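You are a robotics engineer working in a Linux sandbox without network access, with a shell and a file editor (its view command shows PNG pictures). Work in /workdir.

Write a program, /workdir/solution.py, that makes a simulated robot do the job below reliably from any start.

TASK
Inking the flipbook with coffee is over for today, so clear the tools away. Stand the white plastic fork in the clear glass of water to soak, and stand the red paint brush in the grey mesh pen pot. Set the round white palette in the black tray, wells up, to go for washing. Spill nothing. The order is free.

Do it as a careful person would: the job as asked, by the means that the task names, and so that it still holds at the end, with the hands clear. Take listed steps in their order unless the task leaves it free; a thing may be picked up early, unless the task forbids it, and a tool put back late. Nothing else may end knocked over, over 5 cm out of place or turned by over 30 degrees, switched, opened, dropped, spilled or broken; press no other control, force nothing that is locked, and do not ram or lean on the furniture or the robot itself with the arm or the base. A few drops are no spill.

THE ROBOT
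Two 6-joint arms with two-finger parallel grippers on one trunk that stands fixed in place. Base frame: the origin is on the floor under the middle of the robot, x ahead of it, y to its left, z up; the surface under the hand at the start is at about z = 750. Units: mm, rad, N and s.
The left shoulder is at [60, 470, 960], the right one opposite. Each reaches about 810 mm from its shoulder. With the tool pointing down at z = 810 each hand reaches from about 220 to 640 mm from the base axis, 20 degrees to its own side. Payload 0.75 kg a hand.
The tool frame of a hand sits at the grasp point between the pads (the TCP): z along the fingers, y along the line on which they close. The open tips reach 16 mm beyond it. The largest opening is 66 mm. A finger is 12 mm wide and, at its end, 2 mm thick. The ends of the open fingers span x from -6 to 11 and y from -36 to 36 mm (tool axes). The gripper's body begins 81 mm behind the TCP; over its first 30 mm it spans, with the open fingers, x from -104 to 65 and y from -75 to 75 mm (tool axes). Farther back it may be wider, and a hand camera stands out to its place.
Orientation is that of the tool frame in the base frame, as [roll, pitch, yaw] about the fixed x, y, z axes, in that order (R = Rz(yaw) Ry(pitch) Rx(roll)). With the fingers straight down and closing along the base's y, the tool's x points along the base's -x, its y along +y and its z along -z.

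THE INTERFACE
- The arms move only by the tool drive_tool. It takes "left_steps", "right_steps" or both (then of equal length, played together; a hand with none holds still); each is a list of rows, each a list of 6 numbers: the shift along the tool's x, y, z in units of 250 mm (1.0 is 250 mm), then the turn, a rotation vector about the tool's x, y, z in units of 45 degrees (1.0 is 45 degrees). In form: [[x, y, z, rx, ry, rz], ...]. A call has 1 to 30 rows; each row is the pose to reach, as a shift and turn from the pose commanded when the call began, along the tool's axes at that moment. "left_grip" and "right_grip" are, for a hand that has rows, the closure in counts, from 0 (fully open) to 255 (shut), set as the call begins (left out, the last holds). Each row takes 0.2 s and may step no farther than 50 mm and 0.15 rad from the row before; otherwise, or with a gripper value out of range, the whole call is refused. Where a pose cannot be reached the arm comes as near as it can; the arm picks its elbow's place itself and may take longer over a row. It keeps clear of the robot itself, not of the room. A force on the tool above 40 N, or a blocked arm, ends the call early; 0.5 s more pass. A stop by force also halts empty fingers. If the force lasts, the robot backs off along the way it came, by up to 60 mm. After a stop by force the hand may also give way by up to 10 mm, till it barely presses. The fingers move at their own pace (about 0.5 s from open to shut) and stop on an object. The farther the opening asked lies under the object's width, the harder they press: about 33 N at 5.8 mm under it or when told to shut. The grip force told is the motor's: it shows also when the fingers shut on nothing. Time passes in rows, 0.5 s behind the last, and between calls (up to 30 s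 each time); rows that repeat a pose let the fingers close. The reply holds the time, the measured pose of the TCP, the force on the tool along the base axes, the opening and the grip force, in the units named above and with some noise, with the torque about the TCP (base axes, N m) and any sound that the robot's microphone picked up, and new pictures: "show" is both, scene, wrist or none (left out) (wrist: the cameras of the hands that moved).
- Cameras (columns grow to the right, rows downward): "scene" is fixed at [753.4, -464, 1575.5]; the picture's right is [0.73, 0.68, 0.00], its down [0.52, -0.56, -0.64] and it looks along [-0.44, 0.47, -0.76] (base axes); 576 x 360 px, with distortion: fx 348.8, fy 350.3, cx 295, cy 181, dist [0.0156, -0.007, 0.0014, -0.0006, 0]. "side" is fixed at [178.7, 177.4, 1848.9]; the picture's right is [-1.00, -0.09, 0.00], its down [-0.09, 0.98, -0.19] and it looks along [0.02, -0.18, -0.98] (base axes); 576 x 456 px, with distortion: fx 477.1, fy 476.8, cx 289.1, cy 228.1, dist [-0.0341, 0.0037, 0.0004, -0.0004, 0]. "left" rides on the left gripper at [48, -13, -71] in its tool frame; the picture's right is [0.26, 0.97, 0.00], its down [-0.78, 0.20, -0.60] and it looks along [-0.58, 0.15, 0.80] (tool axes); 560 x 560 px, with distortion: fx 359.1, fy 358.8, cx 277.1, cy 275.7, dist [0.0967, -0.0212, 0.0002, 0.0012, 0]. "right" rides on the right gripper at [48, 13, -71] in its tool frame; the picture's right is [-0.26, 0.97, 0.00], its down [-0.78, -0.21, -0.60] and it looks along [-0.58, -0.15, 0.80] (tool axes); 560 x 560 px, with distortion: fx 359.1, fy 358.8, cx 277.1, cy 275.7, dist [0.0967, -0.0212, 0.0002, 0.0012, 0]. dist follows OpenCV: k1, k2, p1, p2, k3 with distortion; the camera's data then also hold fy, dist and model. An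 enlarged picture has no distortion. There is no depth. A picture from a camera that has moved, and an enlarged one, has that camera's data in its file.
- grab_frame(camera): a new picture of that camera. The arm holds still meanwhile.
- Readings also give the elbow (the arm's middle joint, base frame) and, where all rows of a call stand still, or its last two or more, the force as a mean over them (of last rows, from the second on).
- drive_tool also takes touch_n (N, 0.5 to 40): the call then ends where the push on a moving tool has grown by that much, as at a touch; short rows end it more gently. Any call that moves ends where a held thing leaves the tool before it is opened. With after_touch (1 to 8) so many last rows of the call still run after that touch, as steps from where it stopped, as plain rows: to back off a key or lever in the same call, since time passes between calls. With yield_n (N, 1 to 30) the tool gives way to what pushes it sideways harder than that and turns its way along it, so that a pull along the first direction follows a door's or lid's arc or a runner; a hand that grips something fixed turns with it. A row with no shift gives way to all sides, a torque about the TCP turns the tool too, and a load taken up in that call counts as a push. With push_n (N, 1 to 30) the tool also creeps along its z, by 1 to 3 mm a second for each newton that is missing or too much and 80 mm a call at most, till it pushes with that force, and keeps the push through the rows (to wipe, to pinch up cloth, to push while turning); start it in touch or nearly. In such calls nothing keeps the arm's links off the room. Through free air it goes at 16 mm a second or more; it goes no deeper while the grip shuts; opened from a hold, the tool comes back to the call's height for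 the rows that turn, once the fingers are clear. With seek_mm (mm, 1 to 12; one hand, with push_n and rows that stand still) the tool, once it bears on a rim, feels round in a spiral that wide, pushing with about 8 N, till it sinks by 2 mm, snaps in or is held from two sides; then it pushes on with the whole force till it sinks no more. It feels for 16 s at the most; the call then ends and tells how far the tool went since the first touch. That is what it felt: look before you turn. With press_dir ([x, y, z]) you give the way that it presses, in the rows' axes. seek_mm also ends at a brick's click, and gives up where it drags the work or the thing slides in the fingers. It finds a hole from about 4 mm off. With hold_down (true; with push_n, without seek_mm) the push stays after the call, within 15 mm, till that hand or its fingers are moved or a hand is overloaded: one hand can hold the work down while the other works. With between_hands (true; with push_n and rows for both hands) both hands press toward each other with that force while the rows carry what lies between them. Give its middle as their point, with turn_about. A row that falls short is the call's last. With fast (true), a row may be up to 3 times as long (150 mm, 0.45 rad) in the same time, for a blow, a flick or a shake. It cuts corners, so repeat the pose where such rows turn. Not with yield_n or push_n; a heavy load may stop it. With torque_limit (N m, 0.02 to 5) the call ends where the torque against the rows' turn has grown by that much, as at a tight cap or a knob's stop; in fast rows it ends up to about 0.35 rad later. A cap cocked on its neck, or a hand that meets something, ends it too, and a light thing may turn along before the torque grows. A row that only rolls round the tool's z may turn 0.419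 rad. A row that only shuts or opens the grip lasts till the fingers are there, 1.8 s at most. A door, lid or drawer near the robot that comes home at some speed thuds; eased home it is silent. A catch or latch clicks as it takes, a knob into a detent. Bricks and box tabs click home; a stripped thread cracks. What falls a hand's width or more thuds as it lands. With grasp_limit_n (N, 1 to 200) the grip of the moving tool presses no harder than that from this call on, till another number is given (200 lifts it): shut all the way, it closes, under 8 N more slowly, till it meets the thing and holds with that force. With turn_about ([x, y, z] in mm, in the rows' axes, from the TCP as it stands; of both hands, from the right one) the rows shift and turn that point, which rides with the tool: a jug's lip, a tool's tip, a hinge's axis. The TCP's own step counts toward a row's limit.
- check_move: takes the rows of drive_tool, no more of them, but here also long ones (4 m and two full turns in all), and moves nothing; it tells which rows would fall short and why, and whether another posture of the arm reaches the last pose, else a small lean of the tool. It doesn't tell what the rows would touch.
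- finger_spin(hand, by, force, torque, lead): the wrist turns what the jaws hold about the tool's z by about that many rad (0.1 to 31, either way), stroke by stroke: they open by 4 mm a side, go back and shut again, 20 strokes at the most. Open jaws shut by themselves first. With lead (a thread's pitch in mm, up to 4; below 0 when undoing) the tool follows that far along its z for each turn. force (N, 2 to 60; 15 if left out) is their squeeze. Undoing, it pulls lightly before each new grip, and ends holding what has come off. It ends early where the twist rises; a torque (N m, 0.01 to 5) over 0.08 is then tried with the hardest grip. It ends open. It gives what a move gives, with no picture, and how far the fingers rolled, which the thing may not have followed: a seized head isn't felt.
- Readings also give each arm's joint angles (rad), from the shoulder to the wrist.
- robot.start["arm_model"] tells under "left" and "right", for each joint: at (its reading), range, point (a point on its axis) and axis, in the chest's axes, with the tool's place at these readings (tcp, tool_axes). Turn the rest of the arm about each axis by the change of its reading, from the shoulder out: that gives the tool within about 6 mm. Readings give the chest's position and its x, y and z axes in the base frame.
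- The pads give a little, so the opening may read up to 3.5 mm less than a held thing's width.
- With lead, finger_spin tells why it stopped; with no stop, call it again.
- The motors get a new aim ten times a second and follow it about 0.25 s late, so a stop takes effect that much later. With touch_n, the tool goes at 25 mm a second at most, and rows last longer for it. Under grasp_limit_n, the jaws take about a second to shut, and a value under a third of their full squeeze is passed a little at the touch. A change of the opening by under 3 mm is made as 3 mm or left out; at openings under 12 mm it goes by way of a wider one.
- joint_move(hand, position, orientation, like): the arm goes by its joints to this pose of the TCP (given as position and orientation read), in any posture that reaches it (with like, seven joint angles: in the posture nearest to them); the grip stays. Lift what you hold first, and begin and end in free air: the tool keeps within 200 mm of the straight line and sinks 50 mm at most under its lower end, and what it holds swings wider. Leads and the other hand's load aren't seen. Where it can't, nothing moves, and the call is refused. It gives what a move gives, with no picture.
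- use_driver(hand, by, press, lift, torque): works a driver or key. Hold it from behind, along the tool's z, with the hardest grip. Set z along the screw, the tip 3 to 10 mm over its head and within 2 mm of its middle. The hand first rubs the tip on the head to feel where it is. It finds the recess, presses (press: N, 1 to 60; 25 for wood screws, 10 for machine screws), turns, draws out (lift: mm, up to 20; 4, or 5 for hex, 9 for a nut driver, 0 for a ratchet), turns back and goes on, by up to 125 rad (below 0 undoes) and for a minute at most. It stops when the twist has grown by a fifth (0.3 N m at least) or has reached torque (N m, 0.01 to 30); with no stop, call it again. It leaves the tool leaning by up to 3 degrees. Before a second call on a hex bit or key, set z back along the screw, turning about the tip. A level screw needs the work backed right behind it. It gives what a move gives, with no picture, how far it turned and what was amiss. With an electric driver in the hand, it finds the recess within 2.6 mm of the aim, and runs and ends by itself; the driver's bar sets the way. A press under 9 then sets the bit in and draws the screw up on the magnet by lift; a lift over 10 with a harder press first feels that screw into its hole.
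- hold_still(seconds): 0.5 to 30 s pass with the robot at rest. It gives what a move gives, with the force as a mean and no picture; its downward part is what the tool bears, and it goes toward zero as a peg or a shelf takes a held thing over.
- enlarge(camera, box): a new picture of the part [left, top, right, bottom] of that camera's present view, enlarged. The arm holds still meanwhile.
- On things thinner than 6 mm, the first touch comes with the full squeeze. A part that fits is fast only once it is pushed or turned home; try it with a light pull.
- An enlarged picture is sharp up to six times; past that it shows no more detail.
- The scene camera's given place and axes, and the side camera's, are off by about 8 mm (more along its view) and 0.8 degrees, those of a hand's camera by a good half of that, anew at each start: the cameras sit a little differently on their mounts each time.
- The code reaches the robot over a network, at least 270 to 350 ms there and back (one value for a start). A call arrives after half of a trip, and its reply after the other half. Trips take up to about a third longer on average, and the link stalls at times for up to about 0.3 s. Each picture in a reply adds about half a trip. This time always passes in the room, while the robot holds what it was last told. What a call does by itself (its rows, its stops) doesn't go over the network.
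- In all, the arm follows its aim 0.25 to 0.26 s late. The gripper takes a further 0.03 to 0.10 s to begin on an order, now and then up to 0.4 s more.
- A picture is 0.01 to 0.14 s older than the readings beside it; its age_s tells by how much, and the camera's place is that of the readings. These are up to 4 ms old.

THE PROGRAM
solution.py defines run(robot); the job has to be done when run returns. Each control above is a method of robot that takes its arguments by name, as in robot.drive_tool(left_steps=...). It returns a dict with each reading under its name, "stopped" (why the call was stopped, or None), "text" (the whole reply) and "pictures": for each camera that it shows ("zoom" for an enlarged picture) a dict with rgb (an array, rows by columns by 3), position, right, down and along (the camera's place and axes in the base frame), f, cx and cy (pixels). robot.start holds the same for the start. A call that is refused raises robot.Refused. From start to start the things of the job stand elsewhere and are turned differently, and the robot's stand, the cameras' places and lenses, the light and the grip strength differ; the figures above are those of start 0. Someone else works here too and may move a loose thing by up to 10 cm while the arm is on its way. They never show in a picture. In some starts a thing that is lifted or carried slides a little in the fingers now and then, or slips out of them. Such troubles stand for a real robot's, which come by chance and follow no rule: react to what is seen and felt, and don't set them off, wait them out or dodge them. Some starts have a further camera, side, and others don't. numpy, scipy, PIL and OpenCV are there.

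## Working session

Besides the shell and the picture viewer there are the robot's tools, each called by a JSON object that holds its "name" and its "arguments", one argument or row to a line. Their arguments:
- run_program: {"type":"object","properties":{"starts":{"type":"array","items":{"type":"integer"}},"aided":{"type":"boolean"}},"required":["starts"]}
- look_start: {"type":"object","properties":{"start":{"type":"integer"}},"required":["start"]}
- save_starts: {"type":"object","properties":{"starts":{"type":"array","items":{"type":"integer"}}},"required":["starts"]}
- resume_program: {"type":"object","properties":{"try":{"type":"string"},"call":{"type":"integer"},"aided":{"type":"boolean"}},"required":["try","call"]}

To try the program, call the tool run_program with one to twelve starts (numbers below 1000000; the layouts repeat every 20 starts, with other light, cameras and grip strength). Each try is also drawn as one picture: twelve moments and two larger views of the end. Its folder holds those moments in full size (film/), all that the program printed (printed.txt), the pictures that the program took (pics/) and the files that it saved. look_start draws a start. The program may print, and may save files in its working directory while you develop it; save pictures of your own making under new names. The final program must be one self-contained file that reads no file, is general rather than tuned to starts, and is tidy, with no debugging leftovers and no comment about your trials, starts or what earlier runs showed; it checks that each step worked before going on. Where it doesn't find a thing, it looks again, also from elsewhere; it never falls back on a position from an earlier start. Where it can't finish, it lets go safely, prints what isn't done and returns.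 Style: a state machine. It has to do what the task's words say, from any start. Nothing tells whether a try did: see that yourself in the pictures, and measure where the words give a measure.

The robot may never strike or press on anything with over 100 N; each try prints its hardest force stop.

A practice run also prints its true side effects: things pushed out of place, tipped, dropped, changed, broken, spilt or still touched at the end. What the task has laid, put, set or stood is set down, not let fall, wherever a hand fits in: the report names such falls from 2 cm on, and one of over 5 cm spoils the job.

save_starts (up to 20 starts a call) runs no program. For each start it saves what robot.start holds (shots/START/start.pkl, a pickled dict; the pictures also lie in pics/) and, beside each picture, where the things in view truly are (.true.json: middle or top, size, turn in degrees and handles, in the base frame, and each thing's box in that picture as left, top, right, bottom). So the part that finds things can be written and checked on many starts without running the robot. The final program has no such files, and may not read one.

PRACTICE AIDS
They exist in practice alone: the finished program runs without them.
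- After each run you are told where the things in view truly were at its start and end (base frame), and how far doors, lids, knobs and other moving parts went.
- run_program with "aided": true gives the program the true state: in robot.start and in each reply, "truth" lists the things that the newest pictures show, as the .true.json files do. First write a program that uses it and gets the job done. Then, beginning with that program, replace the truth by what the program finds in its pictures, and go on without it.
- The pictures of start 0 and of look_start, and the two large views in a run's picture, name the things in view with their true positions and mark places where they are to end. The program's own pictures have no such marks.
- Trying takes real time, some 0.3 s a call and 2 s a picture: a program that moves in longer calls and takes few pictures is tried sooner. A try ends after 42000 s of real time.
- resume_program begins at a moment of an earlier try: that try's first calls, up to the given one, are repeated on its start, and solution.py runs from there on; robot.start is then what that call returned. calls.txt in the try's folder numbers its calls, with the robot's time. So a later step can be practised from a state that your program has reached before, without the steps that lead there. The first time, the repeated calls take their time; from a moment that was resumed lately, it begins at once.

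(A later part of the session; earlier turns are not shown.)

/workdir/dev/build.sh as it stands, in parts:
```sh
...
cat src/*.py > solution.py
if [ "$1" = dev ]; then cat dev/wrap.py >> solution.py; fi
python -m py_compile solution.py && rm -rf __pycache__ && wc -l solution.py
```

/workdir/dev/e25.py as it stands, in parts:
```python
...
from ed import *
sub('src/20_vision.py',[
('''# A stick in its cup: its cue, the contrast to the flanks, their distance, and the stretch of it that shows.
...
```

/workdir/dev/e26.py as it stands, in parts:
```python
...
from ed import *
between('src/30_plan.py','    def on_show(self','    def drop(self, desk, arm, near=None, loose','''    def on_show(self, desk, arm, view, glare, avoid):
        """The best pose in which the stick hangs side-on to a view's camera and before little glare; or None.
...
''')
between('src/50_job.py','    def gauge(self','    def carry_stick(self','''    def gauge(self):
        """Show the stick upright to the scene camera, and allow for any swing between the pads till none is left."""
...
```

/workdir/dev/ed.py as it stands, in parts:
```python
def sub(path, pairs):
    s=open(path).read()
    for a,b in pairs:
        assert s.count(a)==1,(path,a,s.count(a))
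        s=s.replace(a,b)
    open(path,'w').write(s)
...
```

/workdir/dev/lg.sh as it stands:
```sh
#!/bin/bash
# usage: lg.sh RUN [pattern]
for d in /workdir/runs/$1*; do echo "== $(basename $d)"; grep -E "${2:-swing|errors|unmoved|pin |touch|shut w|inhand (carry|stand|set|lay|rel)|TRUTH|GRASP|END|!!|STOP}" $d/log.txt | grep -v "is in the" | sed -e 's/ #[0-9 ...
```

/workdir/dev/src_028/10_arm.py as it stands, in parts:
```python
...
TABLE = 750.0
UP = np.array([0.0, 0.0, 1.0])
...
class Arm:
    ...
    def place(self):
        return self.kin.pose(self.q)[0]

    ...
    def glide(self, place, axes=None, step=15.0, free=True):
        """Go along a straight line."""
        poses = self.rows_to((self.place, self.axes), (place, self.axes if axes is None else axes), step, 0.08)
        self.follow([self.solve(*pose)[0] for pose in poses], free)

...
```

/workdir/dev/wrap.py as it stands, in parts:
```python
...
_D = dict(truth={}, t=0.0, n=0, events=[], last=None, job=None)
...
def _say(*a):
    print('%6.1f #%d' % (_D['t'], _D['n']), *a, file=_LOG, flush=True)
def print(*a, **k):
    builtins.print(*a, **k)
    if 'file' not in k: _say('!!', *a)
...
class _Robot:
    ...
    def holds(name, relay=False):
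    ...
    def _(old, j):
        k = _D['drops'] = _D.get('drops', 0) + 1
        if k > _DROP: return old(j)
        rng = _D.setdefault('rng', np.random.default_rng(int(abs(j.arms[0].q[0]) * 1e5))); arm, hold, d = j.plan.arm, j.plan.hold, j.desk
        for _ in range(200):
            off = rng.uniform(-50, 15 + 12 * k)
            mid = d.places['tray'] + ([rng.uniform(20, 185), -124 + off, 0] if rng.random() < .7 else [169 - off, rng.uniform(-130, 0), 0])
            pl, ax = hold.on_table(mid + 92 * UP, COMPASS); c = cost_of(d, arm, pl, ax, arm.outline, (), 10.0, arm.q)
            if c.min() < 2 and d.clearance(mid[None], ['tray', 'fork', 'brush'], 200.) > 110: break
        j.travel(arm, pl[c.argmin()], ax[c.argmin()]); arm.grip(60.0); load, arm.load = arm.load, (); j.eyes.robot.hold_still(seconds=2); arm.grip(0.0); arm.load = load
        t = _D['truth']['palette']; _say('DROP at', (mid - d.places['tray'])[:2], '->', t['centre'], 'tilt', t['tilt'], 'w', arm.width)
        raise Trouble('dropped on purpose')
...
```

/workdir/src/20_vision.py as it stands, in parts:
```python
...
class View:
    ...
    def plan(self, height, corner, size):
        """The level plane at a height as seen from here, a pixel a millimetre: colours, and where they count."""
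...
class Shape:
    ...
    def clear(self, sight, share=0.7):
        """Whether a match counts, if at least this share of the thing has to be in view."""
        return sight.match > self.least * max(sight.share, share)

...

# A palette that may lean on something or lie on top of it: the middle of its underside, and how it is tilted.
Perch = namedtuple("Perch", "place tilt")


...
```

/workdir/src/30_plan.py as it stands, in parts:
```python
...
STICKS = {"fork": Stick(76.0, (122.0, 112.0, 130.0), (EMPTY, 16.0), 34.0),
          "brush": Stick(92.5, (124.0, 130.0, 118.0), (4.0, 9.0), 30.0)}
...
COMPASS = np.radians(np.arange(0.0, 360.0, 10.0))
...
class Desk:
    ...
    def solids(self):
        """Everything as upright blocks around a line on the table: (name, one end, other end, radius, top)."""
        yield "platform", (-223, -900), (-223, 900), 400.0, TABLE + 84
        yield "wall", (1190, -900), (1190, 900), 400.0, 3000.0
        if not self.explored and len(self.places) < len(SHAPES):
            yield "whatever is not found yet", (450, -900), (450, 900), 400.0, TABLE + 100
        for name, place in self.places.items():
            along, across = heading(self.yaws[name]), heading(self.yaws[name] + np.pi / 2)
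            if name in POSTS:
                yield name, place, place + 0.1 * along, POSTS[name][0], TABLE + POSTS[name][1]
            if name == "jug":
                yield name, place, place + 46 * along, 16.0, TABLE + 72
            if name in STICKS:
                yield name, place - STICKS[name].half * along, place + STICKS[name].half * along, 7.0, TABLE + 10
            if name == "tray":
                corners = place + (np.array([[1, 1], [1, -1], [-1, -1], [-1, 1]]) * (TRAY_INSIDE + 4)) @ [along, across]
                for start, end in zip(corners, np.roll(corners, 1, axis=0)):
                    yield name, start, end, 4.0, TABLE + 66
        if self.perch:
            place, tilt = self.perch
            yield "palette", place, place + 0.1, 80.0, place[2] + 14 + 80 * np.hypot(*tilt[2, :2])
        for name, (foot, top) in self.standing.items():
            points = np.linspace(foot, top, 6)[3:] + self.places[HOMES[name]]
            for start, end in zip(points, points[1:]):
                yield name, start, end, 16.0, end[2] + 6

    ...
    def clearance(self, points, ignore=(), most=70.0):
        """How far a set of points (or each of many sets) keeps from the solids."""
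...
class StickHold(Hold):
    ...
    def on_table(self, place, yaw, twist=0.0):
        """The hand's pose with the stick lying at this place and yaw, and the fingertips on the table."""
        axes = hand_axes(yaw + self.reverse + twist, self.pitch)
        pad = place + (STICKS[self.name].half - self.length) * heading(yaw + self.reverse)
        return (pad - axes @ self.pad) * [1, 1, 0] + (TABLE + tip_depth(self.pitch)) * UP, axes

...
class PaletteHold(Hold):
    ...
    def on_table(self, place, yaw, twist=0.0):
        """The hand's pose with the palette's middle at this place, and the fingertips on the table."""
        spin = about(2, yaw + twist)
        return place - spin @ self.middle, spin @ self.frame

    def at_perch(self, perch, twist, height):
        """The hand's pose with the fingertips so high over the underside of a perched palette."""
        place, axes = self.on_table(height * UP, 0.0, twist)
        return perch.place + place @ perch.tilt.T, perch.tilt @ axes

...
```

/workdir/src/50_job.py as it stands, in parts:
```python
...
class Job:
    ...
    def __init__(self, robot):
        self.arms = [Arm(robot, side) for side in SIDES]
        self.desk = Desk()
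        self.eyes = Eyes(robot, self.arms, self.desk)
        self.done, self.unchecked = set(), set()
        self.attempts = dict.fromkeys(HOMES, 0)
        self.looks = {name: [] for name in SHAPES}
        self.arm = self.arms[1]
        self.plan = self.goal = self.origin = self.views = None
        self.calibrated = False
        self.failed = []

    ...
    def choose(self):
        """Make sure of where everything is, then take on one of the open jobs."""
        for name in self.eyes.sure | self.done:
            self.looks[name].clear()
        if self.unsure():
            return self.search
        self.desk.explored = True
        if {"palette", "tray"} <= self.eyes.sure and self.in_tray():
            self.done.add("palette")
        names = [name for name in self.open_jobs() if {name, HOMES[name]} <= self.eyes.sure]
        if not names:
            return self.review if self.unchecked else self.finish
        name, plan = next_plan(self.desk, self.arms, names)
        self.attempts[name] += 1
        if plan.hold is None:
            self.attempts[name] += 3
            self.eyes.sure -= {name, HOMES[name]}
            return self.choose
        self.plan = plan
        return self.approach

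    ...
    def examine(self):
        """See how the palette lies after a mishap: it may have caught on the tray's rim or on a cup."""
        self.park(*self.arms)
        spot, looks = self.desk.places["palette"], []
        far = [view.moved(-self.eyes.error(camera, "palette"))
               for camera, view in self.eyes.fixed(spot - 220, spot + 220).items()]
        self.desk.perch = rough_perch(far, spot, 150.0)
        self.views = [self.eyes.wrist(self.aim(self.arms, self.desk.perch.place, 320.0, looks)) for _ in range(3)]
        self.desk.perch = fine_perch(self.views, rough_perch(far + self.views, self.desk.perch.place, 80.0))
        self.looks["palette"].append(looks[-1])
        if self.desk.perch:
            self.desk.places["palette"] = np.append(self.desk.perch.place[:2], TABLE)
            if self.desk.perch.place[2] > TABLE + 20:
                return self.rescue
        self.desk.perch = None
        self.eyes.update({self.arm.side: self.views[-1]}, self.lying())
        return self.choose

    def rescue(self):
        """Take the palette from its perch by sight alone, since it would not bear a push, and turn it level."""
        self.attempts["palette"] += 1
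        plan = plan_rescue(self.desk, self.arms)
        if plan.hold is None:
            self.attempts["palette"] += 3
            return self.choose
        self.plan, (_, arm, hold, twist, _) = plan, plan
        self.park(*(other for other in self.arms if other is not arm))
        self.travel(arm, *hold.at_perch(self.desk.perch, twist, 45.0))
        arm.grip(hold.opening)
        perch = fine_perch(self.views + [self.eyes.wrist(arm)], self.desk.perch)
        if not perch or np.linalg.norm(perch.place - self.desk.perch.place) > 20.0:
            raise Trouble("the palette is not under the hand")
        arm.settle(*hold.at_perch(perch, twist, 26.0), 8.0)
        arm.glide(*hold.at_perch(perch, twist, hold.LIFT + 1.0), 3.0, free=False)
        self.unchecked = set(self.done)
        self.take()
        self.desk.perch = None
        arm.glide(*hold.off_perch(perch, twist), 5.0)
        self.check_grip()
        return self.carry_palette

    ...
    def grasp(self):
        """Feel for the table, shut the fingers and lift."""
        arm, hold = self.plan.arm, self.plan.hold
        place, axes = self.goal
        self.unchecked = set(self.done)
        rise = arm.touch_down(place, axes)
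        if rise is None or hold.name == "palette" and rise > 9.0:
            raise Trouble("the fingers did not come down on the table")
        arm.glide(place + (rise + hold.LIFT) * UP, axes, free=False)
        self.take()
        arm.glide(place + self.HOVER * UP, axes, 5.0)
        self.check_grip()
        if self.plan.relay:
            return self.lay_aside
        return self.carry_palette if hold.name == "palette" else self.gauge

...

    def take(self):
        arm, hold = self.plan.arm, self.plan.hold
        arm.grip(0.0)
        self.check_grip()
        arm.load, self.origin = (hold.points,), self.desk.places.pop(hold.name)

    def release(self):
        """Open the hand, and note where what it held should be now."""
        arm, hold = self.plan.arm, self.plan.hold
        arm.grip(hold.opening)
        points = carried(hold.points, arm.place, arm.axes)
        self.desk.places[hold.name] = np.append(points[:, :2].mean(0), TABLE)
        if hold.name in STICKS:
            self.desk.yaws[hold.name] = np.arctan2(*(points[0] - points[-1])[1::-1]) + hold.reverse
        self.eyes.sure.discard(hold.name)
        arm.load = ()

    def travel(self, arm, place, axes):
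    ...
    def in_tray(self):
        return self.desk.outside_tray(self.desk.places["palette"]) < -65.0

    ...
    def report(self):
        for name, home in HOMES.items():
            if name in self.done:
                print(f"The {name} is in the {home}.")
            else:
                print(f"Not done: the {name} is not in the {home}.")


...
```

{"name": "run_program", "arguments": {
  "starts": [255,242,245,248],
  "aided": true
}}

```text
start 255: the program ran to its end; ended at 745 s after 211 calls; force stops 0; side effects: palette was dropped, not set down; paint palette was let fall 5 cm into its place; picture: runs/029_start255/film.png
truly, at the start (base frame, mm): stained plastic fork middle [404.0, 79.0, 756.0], turned -142.0 degrees; rinsing glass middle [246.0, 89.0, 796.0], turned 102.0 degrees; paint palette middle [592.0, 65.0, 757.0], turned 81.0 degrees; card tray top [370.0, 310.0, 754.0], turned -90.0 degrees; paint brush middle [382.0, -159.0, 753.0], turned -102.0 degrees; pen pot middle [266.0, -173.0, 799.0], turned -149.0 degrees; card tray middle [370.0, 310.0, 782.0], turned -90.0 degrees; small coffee jug middle [560.0, -160.0, 790.0], turned -65.0 degrees; paper napkin middle [470.0, -300.0, 750.0], its own corners [[393.0, -250.0, 750.0], [420.0, -377.0, 750.0], [547.0, -350.0, 751.0], [520.0, -223.0, 751.0]], 100% lying open; finished card middle [606.0, 287.0, 750.0], its own corners [[557.0, 363.0, 750.0], [558.0, 211.0, 750.0], [655.0, 211.0, 750.0], [653.0, 364.0, 750.0]], 100% lying open
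truly, at the end (base frame, mm): stained plastic fork middle [404.0, 79.0, 756.0], turned -142.0 degrees; rinsing glass middle [246.0, 89.0, 796.0], turned 102.0 degrees; paint palette middle [457.0, 275.0, 761.0], turned 70.0 degrees; card tray top [370.0, 316.0, 754.0], turned -89.0 degrees; paint brush middle [382.0, -159.0, 753.0], turned -102.0 degrees; pen pot middle [266.0, -173.0, 799.0], turned -149.0 degrees; card tray middle [370.0, 316.0, 783.0], turned -89.0 degrees; pencil middle [350.0, 662.0, 754.0], turned -90.0 degrees; half-inked card middle [520.0, 550.0, 759.0], its own corners [[472.0, 626.0, 759.0], [472.0, 474.0, 759.0], [568.0, 474.0, 759.0], [568.0, 626.0, 759.0]], 100% lying open; paper napkin middle [470.0, -300.0, 750.0], its own corners [[393.0, -250.0, 750.0], [420.0, -377.0, 750.0], [547.0, -350.0, 751.0], [520.0, -223.0, 751.0]], 100% lying open; light pad middle [525.0, 570.0, 754.0], turned -90.0 degrees; wrapped pack of cards middle [560.0, -440.0, 762.0], turned -10.0 degrees
truly, parts that move: light pad power key slides from 0 (shut) to 2 (open) mm: -0 at the start, -0 to -0 on the way, -0 at the end; desk fan vanes turns from 0 (shut) to 180 (open) degrees: 0 at the start, 0 to 0 on the way, 0 at the end; desk fan speed dial turns from 0 (shut) to 120 (open) degrees: 0 at the start, 0 to 0 on the way, 0 at the end; key lamp switch turns from -8 (shut) to 8 (open) degrees: 8 at the start, 8 to 8 on the way, 8 at the end; dial turns from 0 (shut) to 355 (open) degrees: 0 at the start, 0 to 0 on the way, 0 at the end; green clip tab turns from 0 (shut) to 32 (open) degrees: -0 at the start, -0 to -0 on the way, -0 at the end
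In 'carry_palette': dropped on purpose.
In 'carry_palette': the left arm stopped: stopped in row 8 (left hand): the held thing left the tool; the commanded pose is now the measured one.
In 'carry_palette': dropped on purpose.
Not done: the fork is not in the glass.
Not done: the brush is not in the pot.
The palette is in the tray.

start 242: the program ran to its end; ended at 1049 s after 324 calls; force stops 0; side effects: none; picture: runs/029_start242/film.png
truly, at the start (base frame, mm): stained plastic fork middle [492.0, 63.0, 756.0], turned 91.0 degrees; rinsing glass middle [327.0, 90.0, 796.0], turned 170.0 degrees; paint palette middle [640.0, 95.0, 757.0], turned -90.0 degrees; card tray top [420.0, 310.0, 754.0], turned -90.0 degrees; paint brush middle [450.0, -31.0, 753.0], turned 89.0 degrees; pen pot middle [325.0, -212.0, 799.0], turned -149.0 degrees; card tray middle [420.0, 310.0, 782.0], turned -90.0 degrees
truly, at the end (base frame, mm): stained plastic fork middle [473.0, 58.0, 756.0], turned 102.0 degrees; rinsing glass middle [327.0, 90.0, 796.0], turned 170.0 degrees; paint palette middle [376.0, 305.0, 761.0], turned 40.0 degrees; card tray top [414.0, 314.0, 754.0], turned -90.0 degrees; paint brush middle [450.0, -31.0, 753.0], turned 89.0 degrees; pen pot middle [325.0, -212.0, 799.0], turned -149.0 degrees; card tray middle [414.0, 314.0, 783.0], turned -90.0 degrees; pencil middle [400.0, 662.0, 754.0], turned -90.0 degrees
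truly, parts that move: desk fan vanes turns from 0 (shut) to 180 (open) degrees: 0 at the start, 0 to 0 on the way, 0 at the end; key lamp switch turns from -8 (shut) to 8 (open) degrees: 8 at the start, 8 to 8 on the way, 8 at the end; dial turns from 0 (shut) to 355 (open) degrees: 0 at the start, 0 to 0 on the way, 0 at the end; desk fan speed dial turns from 0 (shut) to 120 (open) degrees: 0 at the start, 0 to 0 on the way, 0 at the end; light pad power key slides from 0 (shut) to 2 (open) mm: -0 at the start, -0 to -0 on the way, -0 at the end
In 'grasp': the left arm stopped: stopped in row 7 (left hand): the held thing left the tool; the commanded pose is now the measured one.
In 'approach': the palette is not under the hand.
In 'carry_palette': dropped on purpose.
In 'carry_palette': dropped on purpose.
In 'carry_palette': dropped on purpose.
Not done: the fork is not in the glass.
Not done: the brush is not in the pot.
The palette is in the tray.

start 245: the program ran to its end; ended at 932 s after 282 calls; force stops 0; side effects: none; picture: runs/029_start245/film.png
truly, at the start (base frame, mm): stained plastic fork middle [480.0, 187.0, 756.0], turned 110.0 degrees; rinsing glass middle [341.0, 173.0, 796.0], turned -121.0 degrees; paint palette middle [624.0, 172.0, 757.0], turned 82.0 degrees; card tray top [420.0, 410.0, 754.0], turned -90.0 degrees; paint brush middle [491.0, -110.0, 754.0], turned -63.0 degrees; pen pot middle [259.0, -32.0, 799.0], turned 171.0 degrees; card tray middle [420.0, 410.0, 782.0], turned -90.0 degrees; paper napkin middle [520.0, -200.0, 750.0], its own corners [[443.0, -150.0, 750.0], [470.0, -277.0, 750.0], [597.0, -250.0, 751.0], [570.0, -123.0, 751.0]], 100% lying open; small coffee jug middle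 [610.0, -60.0, 790.0], turned -65.0 degrees; finished card middle [656.0, 387.0, 750.0], its own corners [[607.0, 463.0, 750.0], [608.0, 311.0, 750.0], [705.0, 311.0, 750.0], [703.0, 464.0, 750.0]], 100% lying open
truly, at the end (base frame, mm): stained plastic fork middle [480.0, 187.0, 756.0], turned 110.0 degrees; rinsing glass middle [341.0, 173.0, 796.0], turned -121.0 degrees; paint palette middle [377.0, 410.0, 761.0], turned -16.0 degrees; card tray top [420.0, 410.0, 754.0], turned -90.0 degrees; paint brush middle [491.0, -110.0, 754.0], turned -63.0 degrees; pen pot middle [259.0, -32.0, 799.0], turned 171.0 degrees; card tray middle [420.0, 410.0, 783.0], turned -90.0 degrees; mug middle [570.0, -700.0, 957.0], turned 110.0 degrees; teaspoon middle [475.0, -810.0, 917.0], turned -82.0 degrees
truly, parts that move: desk fan vanes turns from 0 (shut) to 180 (open) degrees: 0 at the start, 0 to 0 on the way, 0 at the end; desk fan speed dial turns from 0 (shut) to 120 (open) degrees: 0 at the start, 0 to 0 on the way, 0 at the end; dial turns from 0 (shut) to 355 (open) degrees: 0 at the start, 0 to 0 on the way, 0 at the end; light pad power key slides from 0 (shut) to 2 (open) mm: -0 at the start, -0 to -0 on the way, -0 at the end; green clip tab turns from 0 (shut) to 32 (open) degrees: -0 at the start, -0 to -0 on the way, -0 at the end
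In 'carry_palette': dropped on purpose.
In 'carry_palette': dropped on purpose.
In 'carry_palette': dropped on purpose.
Not done: the fork is not in the glass.
Not done: the brush is not in the pot.
The palette is in the tray.

start 248: the program ran to its end; ended at 527 s after 170 calls; force stops 0; side effects: palette was dropped, not set down; paint palette was let fall 8 cm into its place; picture: runs/029_start248/film.png
truly, at the start (base frame, mm): stained plastic fork middle [446.0, 7.0, 756.0], turned 101.0 degrees; rinsing glass middle [295.0, 30.0, 796.0], turned -130.0 degrees; paint palette middle [579.0, 25.0, 757.0], turned 98.0 degrees; card tray top [370.0, 260.0, 754.0], turned -90.0 degrees; paint brush middle [393.0, -239.0, 753.0], turned 172.0 degrees; pen pot middle [371.0, -146.0, 799.0], turned 107.0 degrees; card tray middle [370.0, 260.0, 782.0], turned -90.0 degrees; finished card middle [606.0, 237.0, 750.0], its own corners [[557.0, 313.0, 750.0], [558.0, 161.0, 750.0], [655.0, 161.0, 750.0], [653.0, 314.0, 750.0]], 100% lying open; small coffee jug middle [560.0, -210.0, 790.0], turned -65.0 degrees
truly, at the end (base frame, mm): stained plastic fork middle [480.0, -36.0, 756.0], turned 73.0 degrees; rinsing glass middle [292.0, 29.0, 796.0], turned -131.0 degrees; paint palette middle [449.0, 225.0, 761.0], turned 52.0 degrees; card tray top [370.0, 261.0, 754.0], turned -90.0 degrees; paint brush middle [393.0, -239.0, 753.0], turned 172.0 degrees; pen pot middle [371.0, -146.0, 799.0], turned 107.0 degrees; pencil middle [350.0, 612.0, 754.0], turned -90.0 degrees; card tray middle [370.0, 261.0, 783.0], turned -90.0 degrees; paper napkin middle [470.0, -350.0, 750.0], its own corners [[393.0, -300.0, 750.0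], [420.0, -427.0, 750.0], [547.0, -400.0, 751.0], [520.0, -273.0, 751.0]], 100% lying open; half-inked card middle [520.0, 500.0, 759.0], its own corners [[472.0, 576.0, 759.0], [472.0, 424.0, 759.0], [568.0, 424.0, 759.0], [568.0, 576.0, 759.0]], 100% lying open; light pad middle [525.0, 520.0, 754.0], turned -90.0 degrees; wrapped pack of cards middle [560.0, -490.0, 762.0], turned -10.0 degrees; eraser middle [470.0, 690.0, 755.0], turned -20.0 degrees
truly, parts that move: light pad power key slides from 0 (shut) to 2 (open) mm: -0 at the start, -0 to -0 on the way, -0 at the end; desk fan vanes turns from 0 (shut) to 180 (open) degrees: 0 at the start, 0 to 0 on the way, 0 at the end; dial turns from 0 (shut) to 355 (open) degrees: 0 at the start, 0 to 0 on the way, 0 at the end
In 'carry_palette': dropped on purpose.
In 'carry_palette': dropped on purpose.
In 'carry_palette': dropped on purpose.
Not done: the fork is not in the glass.
Not done: the brush is not in the pot.
The palette is in the tray.
```

```bash
cd /workdir && dev/lg.sh 029 "DROP|perch|plan |shut w|inhand (shut|carry)|TRUTH|!! In|STOP|BUG" 135 | grep -v "on purpose"
```

```text
== 029_start242
 292.3 shut w 40.8
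 292.3 inhand shut palette [-3.1 2.1 1.3] tilt 0 yaw -90.0 
 295.2 STOP stopped in row 7 (left hand): the held thing left the tool None [589.0, 70.8, 795.3] [-16.6 9.7 0.8] w 0.0
 295.2 !! In 'grasp': the left arm stopped: stopped in row 7 (left hand): the held thing left the tool.
 369.3 perch rough [-1. -2. 0.] tilt 0 fine [ 2. -3. -0.] tilt 0 true ([636.0, 97.0, 757.0], 0)
 400.6 TRUTH palette [636.0, 97.0, 757.0] @398 -> [627.0, 29.0, 757.0] yaw -90.0 tilt 0
 400.6 !! In 'approach': the palette is not under the hand.
 474.3 perch rough [1. 0. 0.] tilt 0 fine [ 2. -3. 0.] tilt 0 true ([627.0, 29.0, 757.0], 0)
 518.3 shut w 40.6
 518.3 inhand shut palette [-2.8 3. 5. ] tilt 0 yaw -90.0 
 534.9 TRUTH fork [492.0, 63.0, 756.0] @533 -> [473.0, 58.0, 756.0] yaw 102.0 tilt 0
 537.8 TRUTH palette [544.0, 121.0, 789.0] @535 -> [544.0, 110.0, 783.0] yaw -146.0 tilt 23
 539.9 shut w 0.0
 539.9 inhand shut palette [ 4.5 -68.4 -62. ] tilt 23 yaw -146.0 
 539.9 DROP at [ 117.7 -127.4] -> [544.0, 110.0, 783.0] tilt 23 w 0.0
 606.0 perch rough [6. 4. 5.] tilt 24 fine [ 1. -2. 0.] tilt 23 true ([544.0, 110.0, 783.0], 23)
 606.0 plan 0.8 ('left', -28, 90)
 625.5 perch rough [ 1. -2. 0.] tilt 23 fine [ 2. -1. 0.] tilt 23 true ([544.0, 110.0, 783.0], 23)
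 632.6 shut w 42.0
 632.6 inhand shut palette [-3.2 1.3 1.1] tilt 22 yaw -146.0 
 651.6 shut w 0.0
 651.6 inhand shut palette [ -2.6 14.1 -48.3] tilt 32 yaw -150.0 
 651.6 DROP at [ 83. -93.7] -> [504.0, 228.0, 797.0] tilt 32 w 0.0
 836.8 perch rough [ 5. -1. 0.] tilt 32 fine [ 2. -3. -1.] tilt 32 true ([504.0, 228.0, 797.0], 32)
 836.8 plan 0.1 ('left', 0, 250)
 855.4 perch rough [ 2. -3. -1.] tilt 32 fine [ 2. -3. 0.] tilt 32 true ([504.0, 228.0, 797.0], 32)
 862.4 shut w 41.6
 862.4 inhand shut palette [-3.7 0.1 0.5] tilt 32 yaw -152.0 
 880.3 TRUTH palette [604.0, 181.0, 815.0] @878 -> [653.0, 143.0, 757.0] yaw -164.0 tilt 0
 880.3 shut w 0.0
 880.3 inhand shut palette [ 47. -37. -86.7] tilt 0 yaw -164.0 
 880.3 DROP at [ 180.6 -126.1] -> [653.0, 143.0, 757.0] tilt 0 w 0.0
 991.5 shut w 40.8
 991.5 inhand shut palette [-4.2 3.1 -0.9] tilt 1 yaw -162.0 
 993.8 inhand carry_palette palette [-4.1 3.5 -1.5] tilt 1 yaw -162.0 
== 029_start245
 320.9 shut w 41.8
 320.9 inhand shut palette [ 0.9 -3.2 1.4] tilt 0 yaw 82.0 
 340.0 shut w 0.0
 340.0 inhand shut palette [ 41.3 -2.9 -56.5] tilt 30 yaw 90.0 
 340.0 DROP at [190.5 -13. ] -> [650.0, 397.0, 790.0] tilt 30 w 0.0
 382.0 perch rough [ 3. -3. -2.] tilt 24 fine [ 0. -0. 1.] tilt 29 true ([650.0, 397.0, 790.0], 30)
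 382.0 plan 5.7 ('left', 37, 20)
 393.6 perch rough [ 0. -0. 1.] tilt 29 fine [ 0. -1. 2.] tilt 29 true ([650.0, 397.0, 790.0], 30)
 402.1 shut w 40.5
 402.1 inhand shut palette [ 0.2 0.7 -2.2] tilt 30 yaw 90.0 
 416.4 shut w 0.0
 416.4 inhand shut palette [ 4. -0.3 -29.2] tilt 0 yaw 100.0 
 416.4 DROP at [133.3 -94.9] -> [557.0, 318.0, 822.0] tilt 0 w 0.0
 599.8 perch rough [-3. -6. 0.] tilt 0 fine [-1. -1. 0.] tilt 0 true ([557.0, 318.0, 822.0], 0)
 599.8 plan 0.1 ('left', 0, 50)
 609.4 perch rough [-1. -1. 0.] tilt 0 fine [-2. 1. 1.] tilt 0 true ([557.0, 318.0, 822.0], 0)
 616.5 shut w 41.8
 616.5 inhand shut palette [ 1. -0.6 -0.2] tilt 0 yaw 100.0 
 630.2 shut w 0.0
 630.2 inhand shut palette [ 3.2 -5.9 -55. ] tilt 33 yaw 146.0 
 630.2 DROP at [ 170.9 -160.2] -> [596.0, 244.0, 794.0] tilt 33 w 0.0
 853.4 perch rough [-0. 4. 3.] tilt 32 fine [-2. 1. 2.] tilt 32 true ([596.0, 244.0, 794.0], 33)
 853.4 plan 1.0 ('left', -28, 120)
 869.2 perch rough [-2. 1. 2.] tilt 32 fine [-2. 1. 1.] tilt 32 true ([596.0, 244.0, 794.0], 33)
 877.6 shut w 41.0
 877.6 inhand shut palette [ 1.6 -1.7 0.2] tilt 32 yaw 146.0 
 880.9 inhand carry_palette palette [ 1.6 -1.7 0.3] tilt 1 yaw 144.0 
== 029_start248
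 258.4 shut w 40.8
 258.4 inhand shut palette [-1.7 -1.4 2.3] tilt 0 yaw 99.0 
 272.7 TRUTH fork [446.0, 7.0, 756.0] @271 -> [480.0, -36.0, 756.0] yaw 73.0 tilt 0
 277.7 shut w 0.0
 277.7 inhand shut palette [ -1.6 -79.4 -94. ] tilt 0 yaw 34.0 
 277.7 DROP at [ 38.8 -128.6] -> [408.0, 53.0, 757.0] tilt 0 w 0.0
 336.9 perch rough [-5. 2. 0.] tilt 0 fine [0. 0. 0.] tilt 0 true ([408.0, 53.0, 757.0], 0)
 389.0 shut w 41.6
 389.0 inhand shut palette [ 0.3 -1.7 0.2] tilt 0 yaw 33.0 
 407.0 shut w 0.0
 407.0 inhand shut palette [ 29.9 1.3 -51.1] tilt 29 yaw 58.0 
 407.0 DROP at [200. -21.6] -> [601.0, 238.0, 790.0] tilt 29 w 0.0
 453.4 perch rough [-0. 1. 7.] tilt 32 fine [1. 2. 1.] tilt 29 true ([601.0, 238.0, 790.0], 29)
 453.4 plan 1.3 ('left', 37, 10)
 463.8 perch rough [1. 2. 1.] tilt 29 fine [2. 1. 1.] tilt 29 true ([601.0, 238.0, 790.0], 29)
 471.9 shut w 39.7
 471.9 inhand shut palette [-0. 0.5 -2.7] tilt 29 yaw 59.0 
 486.6 shut w 0.0
 486.6 inhand shut palette [-14.5 41. -91.4] tilt 0 yaw 52.0 
 486.6 DROP at [ 90.1 -76.2] -> [449.0, 225.0, 761.0] tilt 0 w 0.0
== 029_start255
 309.5 shut w 40.9
 309.5 inhand shut palette [-3.9 -2.5 0.4] tilt 0 yaw 79.0 
 329.8 shut w 0.0
 329.8 inhand shut palette [ 4.6 -42.3 -70.1] tilt 22 yaw 72.0 
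 329.8 DROP at [ 95.1 -157.1] -> [469.0, 110.0, 782.0] tilt 22 w 0.0
 391.6 perch rough [6. 1. 6.] tilt 24 fine [3. 2. 0.] tilt 22 true ([469.0, 110.0, 782.0], 22)
 391.6 plan 0.3 ('left', 12, 250)
 409.2 perch rough [3. 2. 0.] tilt 22 fine [3. 0. 1.] tilt 22 true ([469.0, 110.0, 782.0], 22)
 416.3 shut w 40.9
 416.3 inhand shut palette [-4.3 -2.1 -3. ] tilt 18 yaw 70.0 
 422.6 STOP stopped in row 8 (left hand): the held thing left the tool None [436.8, 195.5, 862.4] [ 1.1 -0.6 1.2] w 0.0
 422.6 !! In 'carry_palette': the left arm stopped: stopped in row 8 (left hand): the held thing left the tool.
 652.0 perch rough [3. 1. 6.] tilt 24 fine [2. 2. 1.] tilt 22 true ([481.0, 115.0, 782.0], 22)
 652.0 plan 0.3 ('left', -12, 70)
 671.0 perch rough [2. 2. 1.] tilt 22 fine [3. 2. 1.] tilt 22 true ([481.0, 115.0, 782.0], 22)
 677.8 shut w 41.2
 677.8 inhand shut palette [-1.9 1.9 0.4] tilt 23 yaw 74.0 
 691.7 shut w 0.0
 691.7 inhand shut palette [ -7.4 74.4 -86.8] tilt 0 yaw 70.0 
 691.7 DROP at [ 90.7 -114.1] -> [457.0, 275.0, 761.0] tilt 0 w 0.0
```

```bash
cd /workdir && python - <<'EOF'
import sys; sys.path.insert(0,'dev')
from ed import *
sub('src/20_vision.py',[
('''# A palette that may lean on something or lie on top of it: the middle of its underside, and how it is tilted.
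Perch = namedtuple("Perch", "place tilt")
''','''class Perch(namedtuple("Perch", "place tilt")):
    """A palette that may lean on something or lie on top of it: the middle of its underside, and how it is tilted."""

    @property
    def top(self):
        return self.place[2] + 14 + 80 * np.hypot(*self.tilt[2, :2])
''')])
sub('src/30_plan.py',[
("""            place, tilt = self.perch
            yield "palette", place, place + 0.1, 80.0, place[2] + 14 + 80 * np.hypot(*tilt[2, :2])
""","""            yield "palette", self.perch.place, self.perch.place + 0.1, 80.0, self.perch.top
""")])
sub('src/50_job.py',[
("self.desk.perch.place[2] > TABLE + 20:","self.desk.perch.top > TABLE + 25:"),
("        self.calibrated = False\n","        self.calibrated = self.fallen = False\n"),
("<= self.eyes.sure and self.in_tray():","<= self.eyes.sure and self.in_tray() and not self.fallen:"),
("""        arm.load, self.origin = (hold.points,), self.desk.places.pop(hold.name)
""","""        arm.load, self.origin = (hold.points,), self.desk.places.pop(hold.name)
        self.looks[hold.name].clear()
        self.unchecked = set(self.done)
"""),
("""        arm.glide(*hold.at_perch(perch, twist, hold.LIFT + 1.0), 3.0, free=False)
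        self.unchecked = set(self.done)
""","""        arm.glide(*hold.at_perch(perch, twist, hold.LIFT + 1.0), 3.0, free=False)
"""),
("""        self.unchecked = set(self.done)
        rise = arm""","""        rise = arm"""),
("""        self.looks[hold.name].clear()
        self.unchecked = set(self.done)
""","""        self.looks[hold.name].clear()
"""),
("""    def take(self):
        arm, hold = self.plan.arm, self.plan.hold
""","""    def take(self):
        \"\"\"Shut the hand, and note what it holds.\"\"\"
        arm, hold = self.plan.arm, self.plan.hold
        self.unchecked = set(self.done)
"""),
("""        if hold.name in STICKS:
            self.desk.yaws[hold.name] = np.arctan2(*(points[0] - points[-1])[1::-1]) + hold.reverse
""","""        if hold.name in STICKS:
            self.desk.yaws[hold.name] = np.arctan2(*(points[0] - points[-1])[1::-1]) + hold.reverse
        else:
            self.fallen = points[:, 2].mean() > TABLE + 25
"""),
('"""Open the hand, and note where what it held should be now."""','"""Open the hand, and note where what it held should be now. A palette that falls has not been set down."""'),
('print(f"Not done: the {name} is not in the {home}.")','print(f"Not done: the {name} has not been put in the {home}.")'),
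])
sub('dev/wrap.py',[
("""            pl, ax = hold.on_table(mid + 92 * UP, COMPASS)""","""            kind = (k + _D.setdefault('kind', rng.integers(3))) % 3
            if kind == 1: mid = d.places['tray'] + [rng.uniform(-30, 110), rng.uniform(-70, 30), 0]
            if kind == 2: n = rng.choice(['fork', 'brush']); mid = d.places[n] + rng.uniform(-45, 45, 3) * [1, 1, 0] - 55 * UP
            pl, ax = hold.on_table(mid + 92 * UP, COMPASS)"""),
("d.clearance(mid[None], ['tray', 'fork', 'brush'], 200.) > 110","d.clearance(mid[None], ['tray', 'fork', 'brush'], 200.) > 95"),
("_say('DROP at',","_say('DROP', kind, 'at',"),
])
EOF
awk 'length>120' src/*.py; dev/build.sh dev
```

```text
1971 solution.py
```

{"name": "run_program", "arguments": {
  "starts": [241,243,249,257,251],
  "aided": true
}}

```text
start 241: the program ran to its end; ended at 620 s after 188 calls; force stops 0; side effects: palette was dropped, not set down; paint palette was let fall 8 cm into its place; picture: runs/030_start241/film.png
truly, at the start (base frame, mm): stained plastic fork middle [445.0, -106.0, 756.0], turned 101.0 degrees; rinsing glass middle [339.0, -135.0, 796.0], turned -80.0 degrees; paint palette middle [590.0, -54.0, 757.0], turned -90.0 degrees; card tray top [370.0, 160.0, 754.0], turned -90.0 degrees; paint brush middle [598.0, -201.0, 753.0], turned 0.0 degrees; pen pot middle [259.0, -245.0, 799.0], turned -77.0 degrees; card tray middle [370.0, 160.0, 782.0], turned -90.0 degrees; finished card middle [606.0, 137.0, 750.0], its own corners [[557.0, 213.0, 750.0], [558.0, 61.0, 750.0], [655.0, 62.0, 750.0], [653.0, 214.0, 750.0]], 100% lying open
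truly, at the end (base frame, mm): stained plastic fork middle [445.0, -106.0, 756.0], turned 101.0 degrees; rinsing glass middle [339.0, -135.0, 796.0], turned -80.0 degrees; paint palette middle [456.0, 158.0, 761.0], turned -62.0 degrees; card tray top [390.0, 128.0, 754.0], turned -90.0 degrees; paint brush middle [598.0, -201.0, 753.0], turned 0.0 degrees; pen pot middle [259.0, -245.0, 799.0], turned -77.0 degrees; pencil middle [350.0, 512.0, 754.0], turned -90.0 degrees; paper napkin middle [470.0, -450.0, 750.0], its own corners [[393.0, -400.0, 750.0], [420.0, -527.0, 750.0], [547.0, -500.0, 751.0], [520.0, -373.0, 751.0]], 100% lying open; eraser middle [470.0, 590.0, 755.0], turned -20.0 degrees; half-inked card middle [520.0, 400.0, 759.0], its own corners [[472.0, 476.0, 759.0], [472.0, 324.0, 759.0], [568.0, 324.0, 759.0], [568.0, 476.0, 759.0]], 100% lying open; light pad middle [525.0, 420.0, 754.0], turned -90.0 degrees
truly, parts that move: key lamp switch turns from -8 (shut) to 8 (open) degrees: 8 at the start, 8 to 8 on the way, 8 at the end; desk fan vanes turns from 0 (shut) to 180 (open) degrees: 0 at the start, 0 to 0 on the way, 0 at the end; dial turns from 0 (shut) to 355 (open) degrees: 0 at the start, 0 to 0 on the way, 0 at the end; light pad power key slides from 0 (shut) to 2 (open) mm: -0 at the start, -0 to -0 on the way, -0 at the end; desk fan speed dial turns from 0 (shut) to 120 (open) degrees: 0 at the start, 0 to 0 on the way, 0 at the end
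In 'carry_palette': dropped on purpose.
In 'carry_palette': dropped on purpose.
In 'carry_palette': dropped on purpose.
Not done: the fork has not been put in the glass.
Not done: the brush has not been put in the pot.
The palette is in the tray.

start 243: the program ran to its end; ended at 672 s after 218 calls; force stops 0; side effects: none; picture: runs/030_start243/film.png
truly, at the start (base frame, mm): stained plastic fork middle [428.0, -76.0, 756.0], turned -96.0 degrees; rinsing glass middle [420.0, 62.0, 796.0], turned 14.0 degrees; paint palette middle [590.0, 46.0, 757.0], turned -90.0 degrees; card tray top [370.0, 260.0, 754.0], turned -90.0 degrees; paint brush middle [445.0, -263.0, 754.0], turned -114.0 degrees; pen pot middle [290.0, -240.0, 799.0], turned -93.0 degrees; card tray middle [370.0, 260.0, 782.0], turned -90.0 degrees; small coffee jug middle [560.0, -210.0, 790.0], turned -65.0 degrees; paper napkin middle [470.0, -350.0, 750.0], its own corners [[393.0, -300.0, 750.0], [420.0, -427.0, 750.0], [547.0, -400.0, 751.0], [520.0, -273.0, 751.0]], 100% lying open; finished card middle [606.0, 237.0, 750.0], its own corners [[557.0, 313.0, 750.0], [558.0, 161.0, 750.0], [655.0, 162.0, 750.0], [653.0, 314.0, 750.0]], 100% lying open; wrapped pack of cards middle [560.0, -490.0, 762.0], turned -10.0 degrees
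truly, at the end (base frame, mm): stained plastic fork middle [430.0, -75.0, 756.0], turned -94.0 degrees; rinsing glass middle [420.0, 62.0, 796.0], turned 14.0 degrees; paint palette middle [419.0, 257.0, 761.0], turned 24.0 degrees; card tray top [370.0, 260.0, 754.0], turned -90.0 degrees; paint brush middle [445.0, -263.0, 754.0], turned -114.0 degrees; pen pot middle [290.0, -240.0, 799.0], turned -93.0 degrees; pencil middle [350.0, 612.0, 754.0], turned -90.0 degrees; card tray middle [370.0, 260.0, 783.0], turned -90.0 degrees; paper napkin middle [470.0, -350.0, 750.0], its own corners [[393.0, -300.0, 750.0], [420.0, -427.0, 750.0], [547.0, -400.0, 751.0], [520.0, -273.0, 751.0]], 100% lying open; half-inked card middle [520.0, 500.0, 759.0], its own corners [[472.0, 576.0, 759.0], [472.0, 424.0, 759.0], [568.0, 424.0, 759.0], [568.0, 576.0, 759.0]], 100% lying open; light pad middle [525.0, 520.0, 754.0], turned -90.0 degrees; wrapped pack of cards middle [560.0, -490.0, 762.0], turned -10.0 degrees; eraser middle [470.0, 690.0, 755.0], turned -20.0 degrees
truly, parts that move: light pad power key slides from 0 (shut) to 2 (open) mm: -0 at the start, -0 to -0 on the way, -0 at the end; desk fan vanes turns from 0 (shut) to 180 (open) degrees: 0 at the start, 0 to 0 on the way, 0 at the end; key lamp switch turns from -8 (shut) to 8 (open) degrees: 8 at the start, 8 to 8 on the way, 8 at the end; desk fan speed dial turns from 0 (shut) to 120 (open) degrees: 0 at the start, 0 to 0 on the way, 0 at the end; dial turns from 0 (shut) to 355 (open) degrees: 0 at the start, 0 to 0 on the way, 0 at the end
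In 'carry_palette': dropped on purpose.
In 'carry_palette': dropped on purpose.
In 'carry_palette': dropped on purpose.
Not done: the fork has not been put in the glass.
Not done: the brush has not been put in the pot.
The palette is in the tray.

start 249: the program ran to its end; ended at 750 s after 244 calls; force stops 0; side effects: palette was dropped, not set down; paint palette was let fall 7 cm into its place; picture: runs/030_start249/film.png
truly, at the start (base frame, mm): stained plastic fork middle [425.0, 33.0, 756.0], turned 93.0 degrees; rinsing glass middle [333.0, 10.0, 796.0], turned -71.0 degrees; paint palette middle [549.0, 15.0, 757.0], turned 89.0 degrees; card tray top [370.0, 260.0, 754.0], turned -90.0 degrees; paint brush middle [440.0, -276.0, 754.0], turned -127.0 degrees; pen pot middle [250.0, -194.0, 799.0], turned -61.0 degrees; card tray middle [370.0, 260.0, 782.0], turned -90.0 degrees; small coffee jug middle [560.0, -210.0, 790.0], turned -65.0 degrees; paper napkin middle [470.0, -350.0, 750.0], its own corners [[393.0, -300.0, 750.0], [420.0, -427.0, 750.0], [547.0, -400.0, 751.0], [520.0, -273.0, 751.0]], 100% lying open
truly, at the end (base frame, mm): stained plastic fork middle [421.0, 33.0, 756.0], turned 93.0 degrees; rinsing glass middle [333.0, 10.0, 796.0], turned -71.0 degrees; paint palette middle [417.0, 255.0, 761.0], turned 21.0 degrees; card tray top [370.0, 260.0, 754.0], turned -90.0 degrees; paint brush middle [440.0, -276.0, 754.0], turned -127.0 degrees; pen pot middle [250.0, -194.0, 799.0], turned -61.0 degrees; pencil middle [350.0, 612.0, 754.0], turned -90.0 degrees; card tray middle [370.0, 260.0, 783.0], turned -90.0 degrees; half-inked card middle [520.0, 500.0, 759.0], its own corners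 [[472.0, 576.0, 759.0], [472.0, 424.0, 759.0], [568.0, 424.0, 759.0], [568.0, 576.0, 759.0]], 100% lying open; paper napkin middle [470.0, -350.0, 750.0], its own corners [[393.0, -300.0, 750.0], [420.0, -427.0, 750.0], [547.0, -400.0, 751.0], [520.0, -273.0, 751.0]], 100% lying open; light pad middle [525.0, 520.0, 754.0], turned -90.0 degrees; wrapped pack of cards middle [560.0, -490.0, 762.0], turned -10.0 degrees; eraser middle [470.0, 690.0, 755.0], turned -20.0 degrees
truly, parts that move: light pad power key slides from 0 (shut) to 2 (open) mm: -0 at the start, -0 to -0 on the way, -0 at the end; desk fan vanes turns from 0 (shut) to 180 (open) degrees: 0 at the start, 0 to 0 on the way, 0 at the end; key lamp switch turns from -8 (shut) to 8 (open) degrees: 8 at the start, 8 to 8 on the way, 8 at the end; dial turns from 0 (shut) to 355 (open) degrees: 0 at the start, 0 to 0 on the way, 0 at the end; desk fan speed dial turns from 0 (shut) to 120 (open) degrees: 0 at the start, 0 to 0 on the way, 0 at the end
In 'carry_palette': dropped on purpose.
In 'carry_palette': dropped on purpose.
In 'carry_palette': dropped on purpose.
In 'carry_palette': the left arm stopped: stopped in row 12 (left hand): the held thing left the tool; the commanded pose is now the measured one.
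Not done: the fork has not been put in the glass.
Not done: the brush has not been put in the pot.
The palette is in the tray.

start 257: the program ran to its end; ended at 720 s after 213 calls; force stops 0; side effects: palette was dropped, not set down; paint palette was let fall 6 cm into its place; picture: runs/030_start257/film.png
truly, at the start (base frame, mm): stained plastic fork middle [463.0, -311.0, 756.0], turned -92.0 degrees; rinsing glass middle [278.0, -108.0, 796.0], turned -20.0 degrees; paint palette middle [617.0, -197.0, 757.0], turned -91.0 degrees; card tray top [420.0, 110.0, 754.0], turned -90.0 degrees; paint brush middle [516.0, -331.0, 753.0], turned -91.0 degrees; pen pot middle [242.0, -337.0, 799.0], turned -129.0 degrees; card tray middle [420.0, 110.0, 782.0], turned -90.0 degrees
truly, at the end (base frame, mm): stained plastic fork middle [463.0, -311.0, 756.0], turned -92.0 degrees; rinsing glass middle [278.0, -108.0, 796.0], turned -20.0 degrees; paint palette middle [420.0, 112.0, 761.0], turned 31.0 degrees; card tray top [420.0, 110.0, 754.0], turned -90.0 degrees; paint brush middle [516.0, -331.0, 753.0], turned -91.0 degrees; pen pot middle [242.0, -337.0, 799.0], turned -129.0 degrees; pencil middle [400.0, 462.0, 754.0], turned -90.0 degrees; eraser middle [520.0, 540.0, 755.0], turned -20.0 degrees; paper napkin middle [520.0, -500.0, 750.0], its own corners [[443.0, -450.0, 750.0], [470.0, -577.0, 750.0], [597.0, -550.0, 751.0], [570.0, -423.0, 751.0]], 100% lying open
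truly, parts that move: desk fan vanes turns from 0 (shut) to 180 (open) degrees: 0 at the start, 0 to 0 on the way, 0 at the end; key lamp switch turns from -8 (shut) to 8 (open) degrees: 8 at the start, 8 to 8 on the way, 8 at the end; dial turns from 0 (shut) to 355 (open) degrees: 0 at the start, 0 to 0 on the way, 0 at the end; desk fan speed dial turns from 0 (shut) to 120 (open) degrees: 0 at the start, 0 to 0 on the way, 0 at the end; light pad power key slides from 0 (shut) to 2 (open) mm: -0 at the start, -0 to -0 on the way, -0 at the end; lens flap turns from 0 (shut) to 150 (open) degrees: 0 at the start, 0 to 0 on the way, 0 at the end
In 'carry_palette': dropped on purpose.
In 'carry_palette': dropped on purpose.
In 'carry_palette': dropped on purpose.
Not done: the fork has not been put in the glass.
Not done: the brush has not been put in the pot.
The palette is in the tray.

start 251: the program ran to its end; ended at 999 s after 305 calls; force stops 0; side effects: palette was dropped, not set down; paint palette was let fall 6 cm into its place; picture: runs/030_start251/film.png
truly, at the start (base frame, mm): stained plastic fork middle [391.0, 34.0, 756.0], turned 89.0 degrees; rinsing glass middle [258.0, -65.0, 796.0], turned -6.0 degrees; paint palette middle [590.0, 46.0, 757.0], turned -90.0 degrees; card tray top [370.0, 260.0, 754.0], turned -90.0 degrees; paint brush middle [566.0, -76.0, 753.0], turned 8.0 degrees; pen pot middle [320.0, -187.0, 799.0], turned 121.0 degrees; card tray middle [370.0, 260.0, 782.0], turned -90.0 degrees; small coffee jug middle [560.0, -210.0, 790.0], turned -65.0 degrees; finished card middle [606.0, 237.0, 750.0], its own corners [[557.0, 313.0, 750.0], [558.0, 161.0, 750.0], [655.0, 162.0, 750.0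], [653.0, 314.0, 750.0]], 100% lying open; paper napkin middle [470.0, -350.0, 750.0], its own corners [[393.0, -300.0, 750.0], [420.0, -427.0, 750.0], [547.0, -400.0, 751.0], [520.0, -273.0, 751.0]], 100% lying open
truly, at the end (base frame, mm): stained plastic fork middle [405.0, 12.0, 756.0], turned 95.0 degrees; rinsing glass middle [258.0, -65.0, 796.0], turned -6.0 degrees; paint palette middle [349.0, 259.0, 761.0], turned -70.0 degrees; card tray top [370.0, 264.0, 754.0], turned -90.0 degrees; paint brush middle [566.0, -76.0, 753.0], turned 8.0 degrees; pen pot middle [320.0, -187.0, 799.0], turned 121.0 degrees; pencil middle [350.0, 612.0, 754.0], turned -90.0 degrees; card tray middle [370.0, 264.0, 783.0], turned -90.0 degrees; paper napkin middle [470.0, -350.0, 750.0], its own corners [[393.0, -300.0, 750.0], [420.0, -427.0, 750.0], [547.0, -400.0, 751.0], [520.0, -273.0, 751.0]], 100% lying open; half-inked card middle [520.0, 500.0, 759.0], its own corners [[472.0, 576.0, 759.0], [472.0, 424.0, 759.0], [568.0, 424.0, 759.0], [568.0, 576.0, 759.0]], 100% lying open; light pad middle [525.0, 520.0, 754.0], turned -90.0 degrees; wrapped pack of cards middle [560.0, -490.0, 762.0], turned -10.0 degrees
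truly, parts that move: light pad power key slides from 0 (shut) to 2 (open) mm: -0 at the start, -0 to -0 on the way, -0 at the end; desk fan vanes turns from 0 (shut) to 180 (open) degrees: 0 at the start, 0 to 0 on the way, 0 at the end; dial turns from 0 (shut) to 355 (open) degrees: 0 at the start, 0 to 0 on the way, 0 at the end; desk fan speed dial turns from 0 (shut) to 120 (open) degrees: 0 at the start, 0 to 0 on the way, 0 at the end
In 'carry_palette': dropped on purpose.
In 'rescue': the left arm stopped: stopped in row 11 (left hand): the held thing left the tool; the commanded pose is now the measured one.
In 'rescue': the left arm stopped: stopped in row 10 (left hand): the held thing left the tool; the commanded pose is now the measured one.
In 'carry_palette': dropped on purpose.
In 'carry_palette': dropped on purpose.
In 'approach': the palette is not under the hand.
Not done: the fork has not been put in the glass.
Not done: the brush has not been put in the pot.
The palette is in the tray.
```

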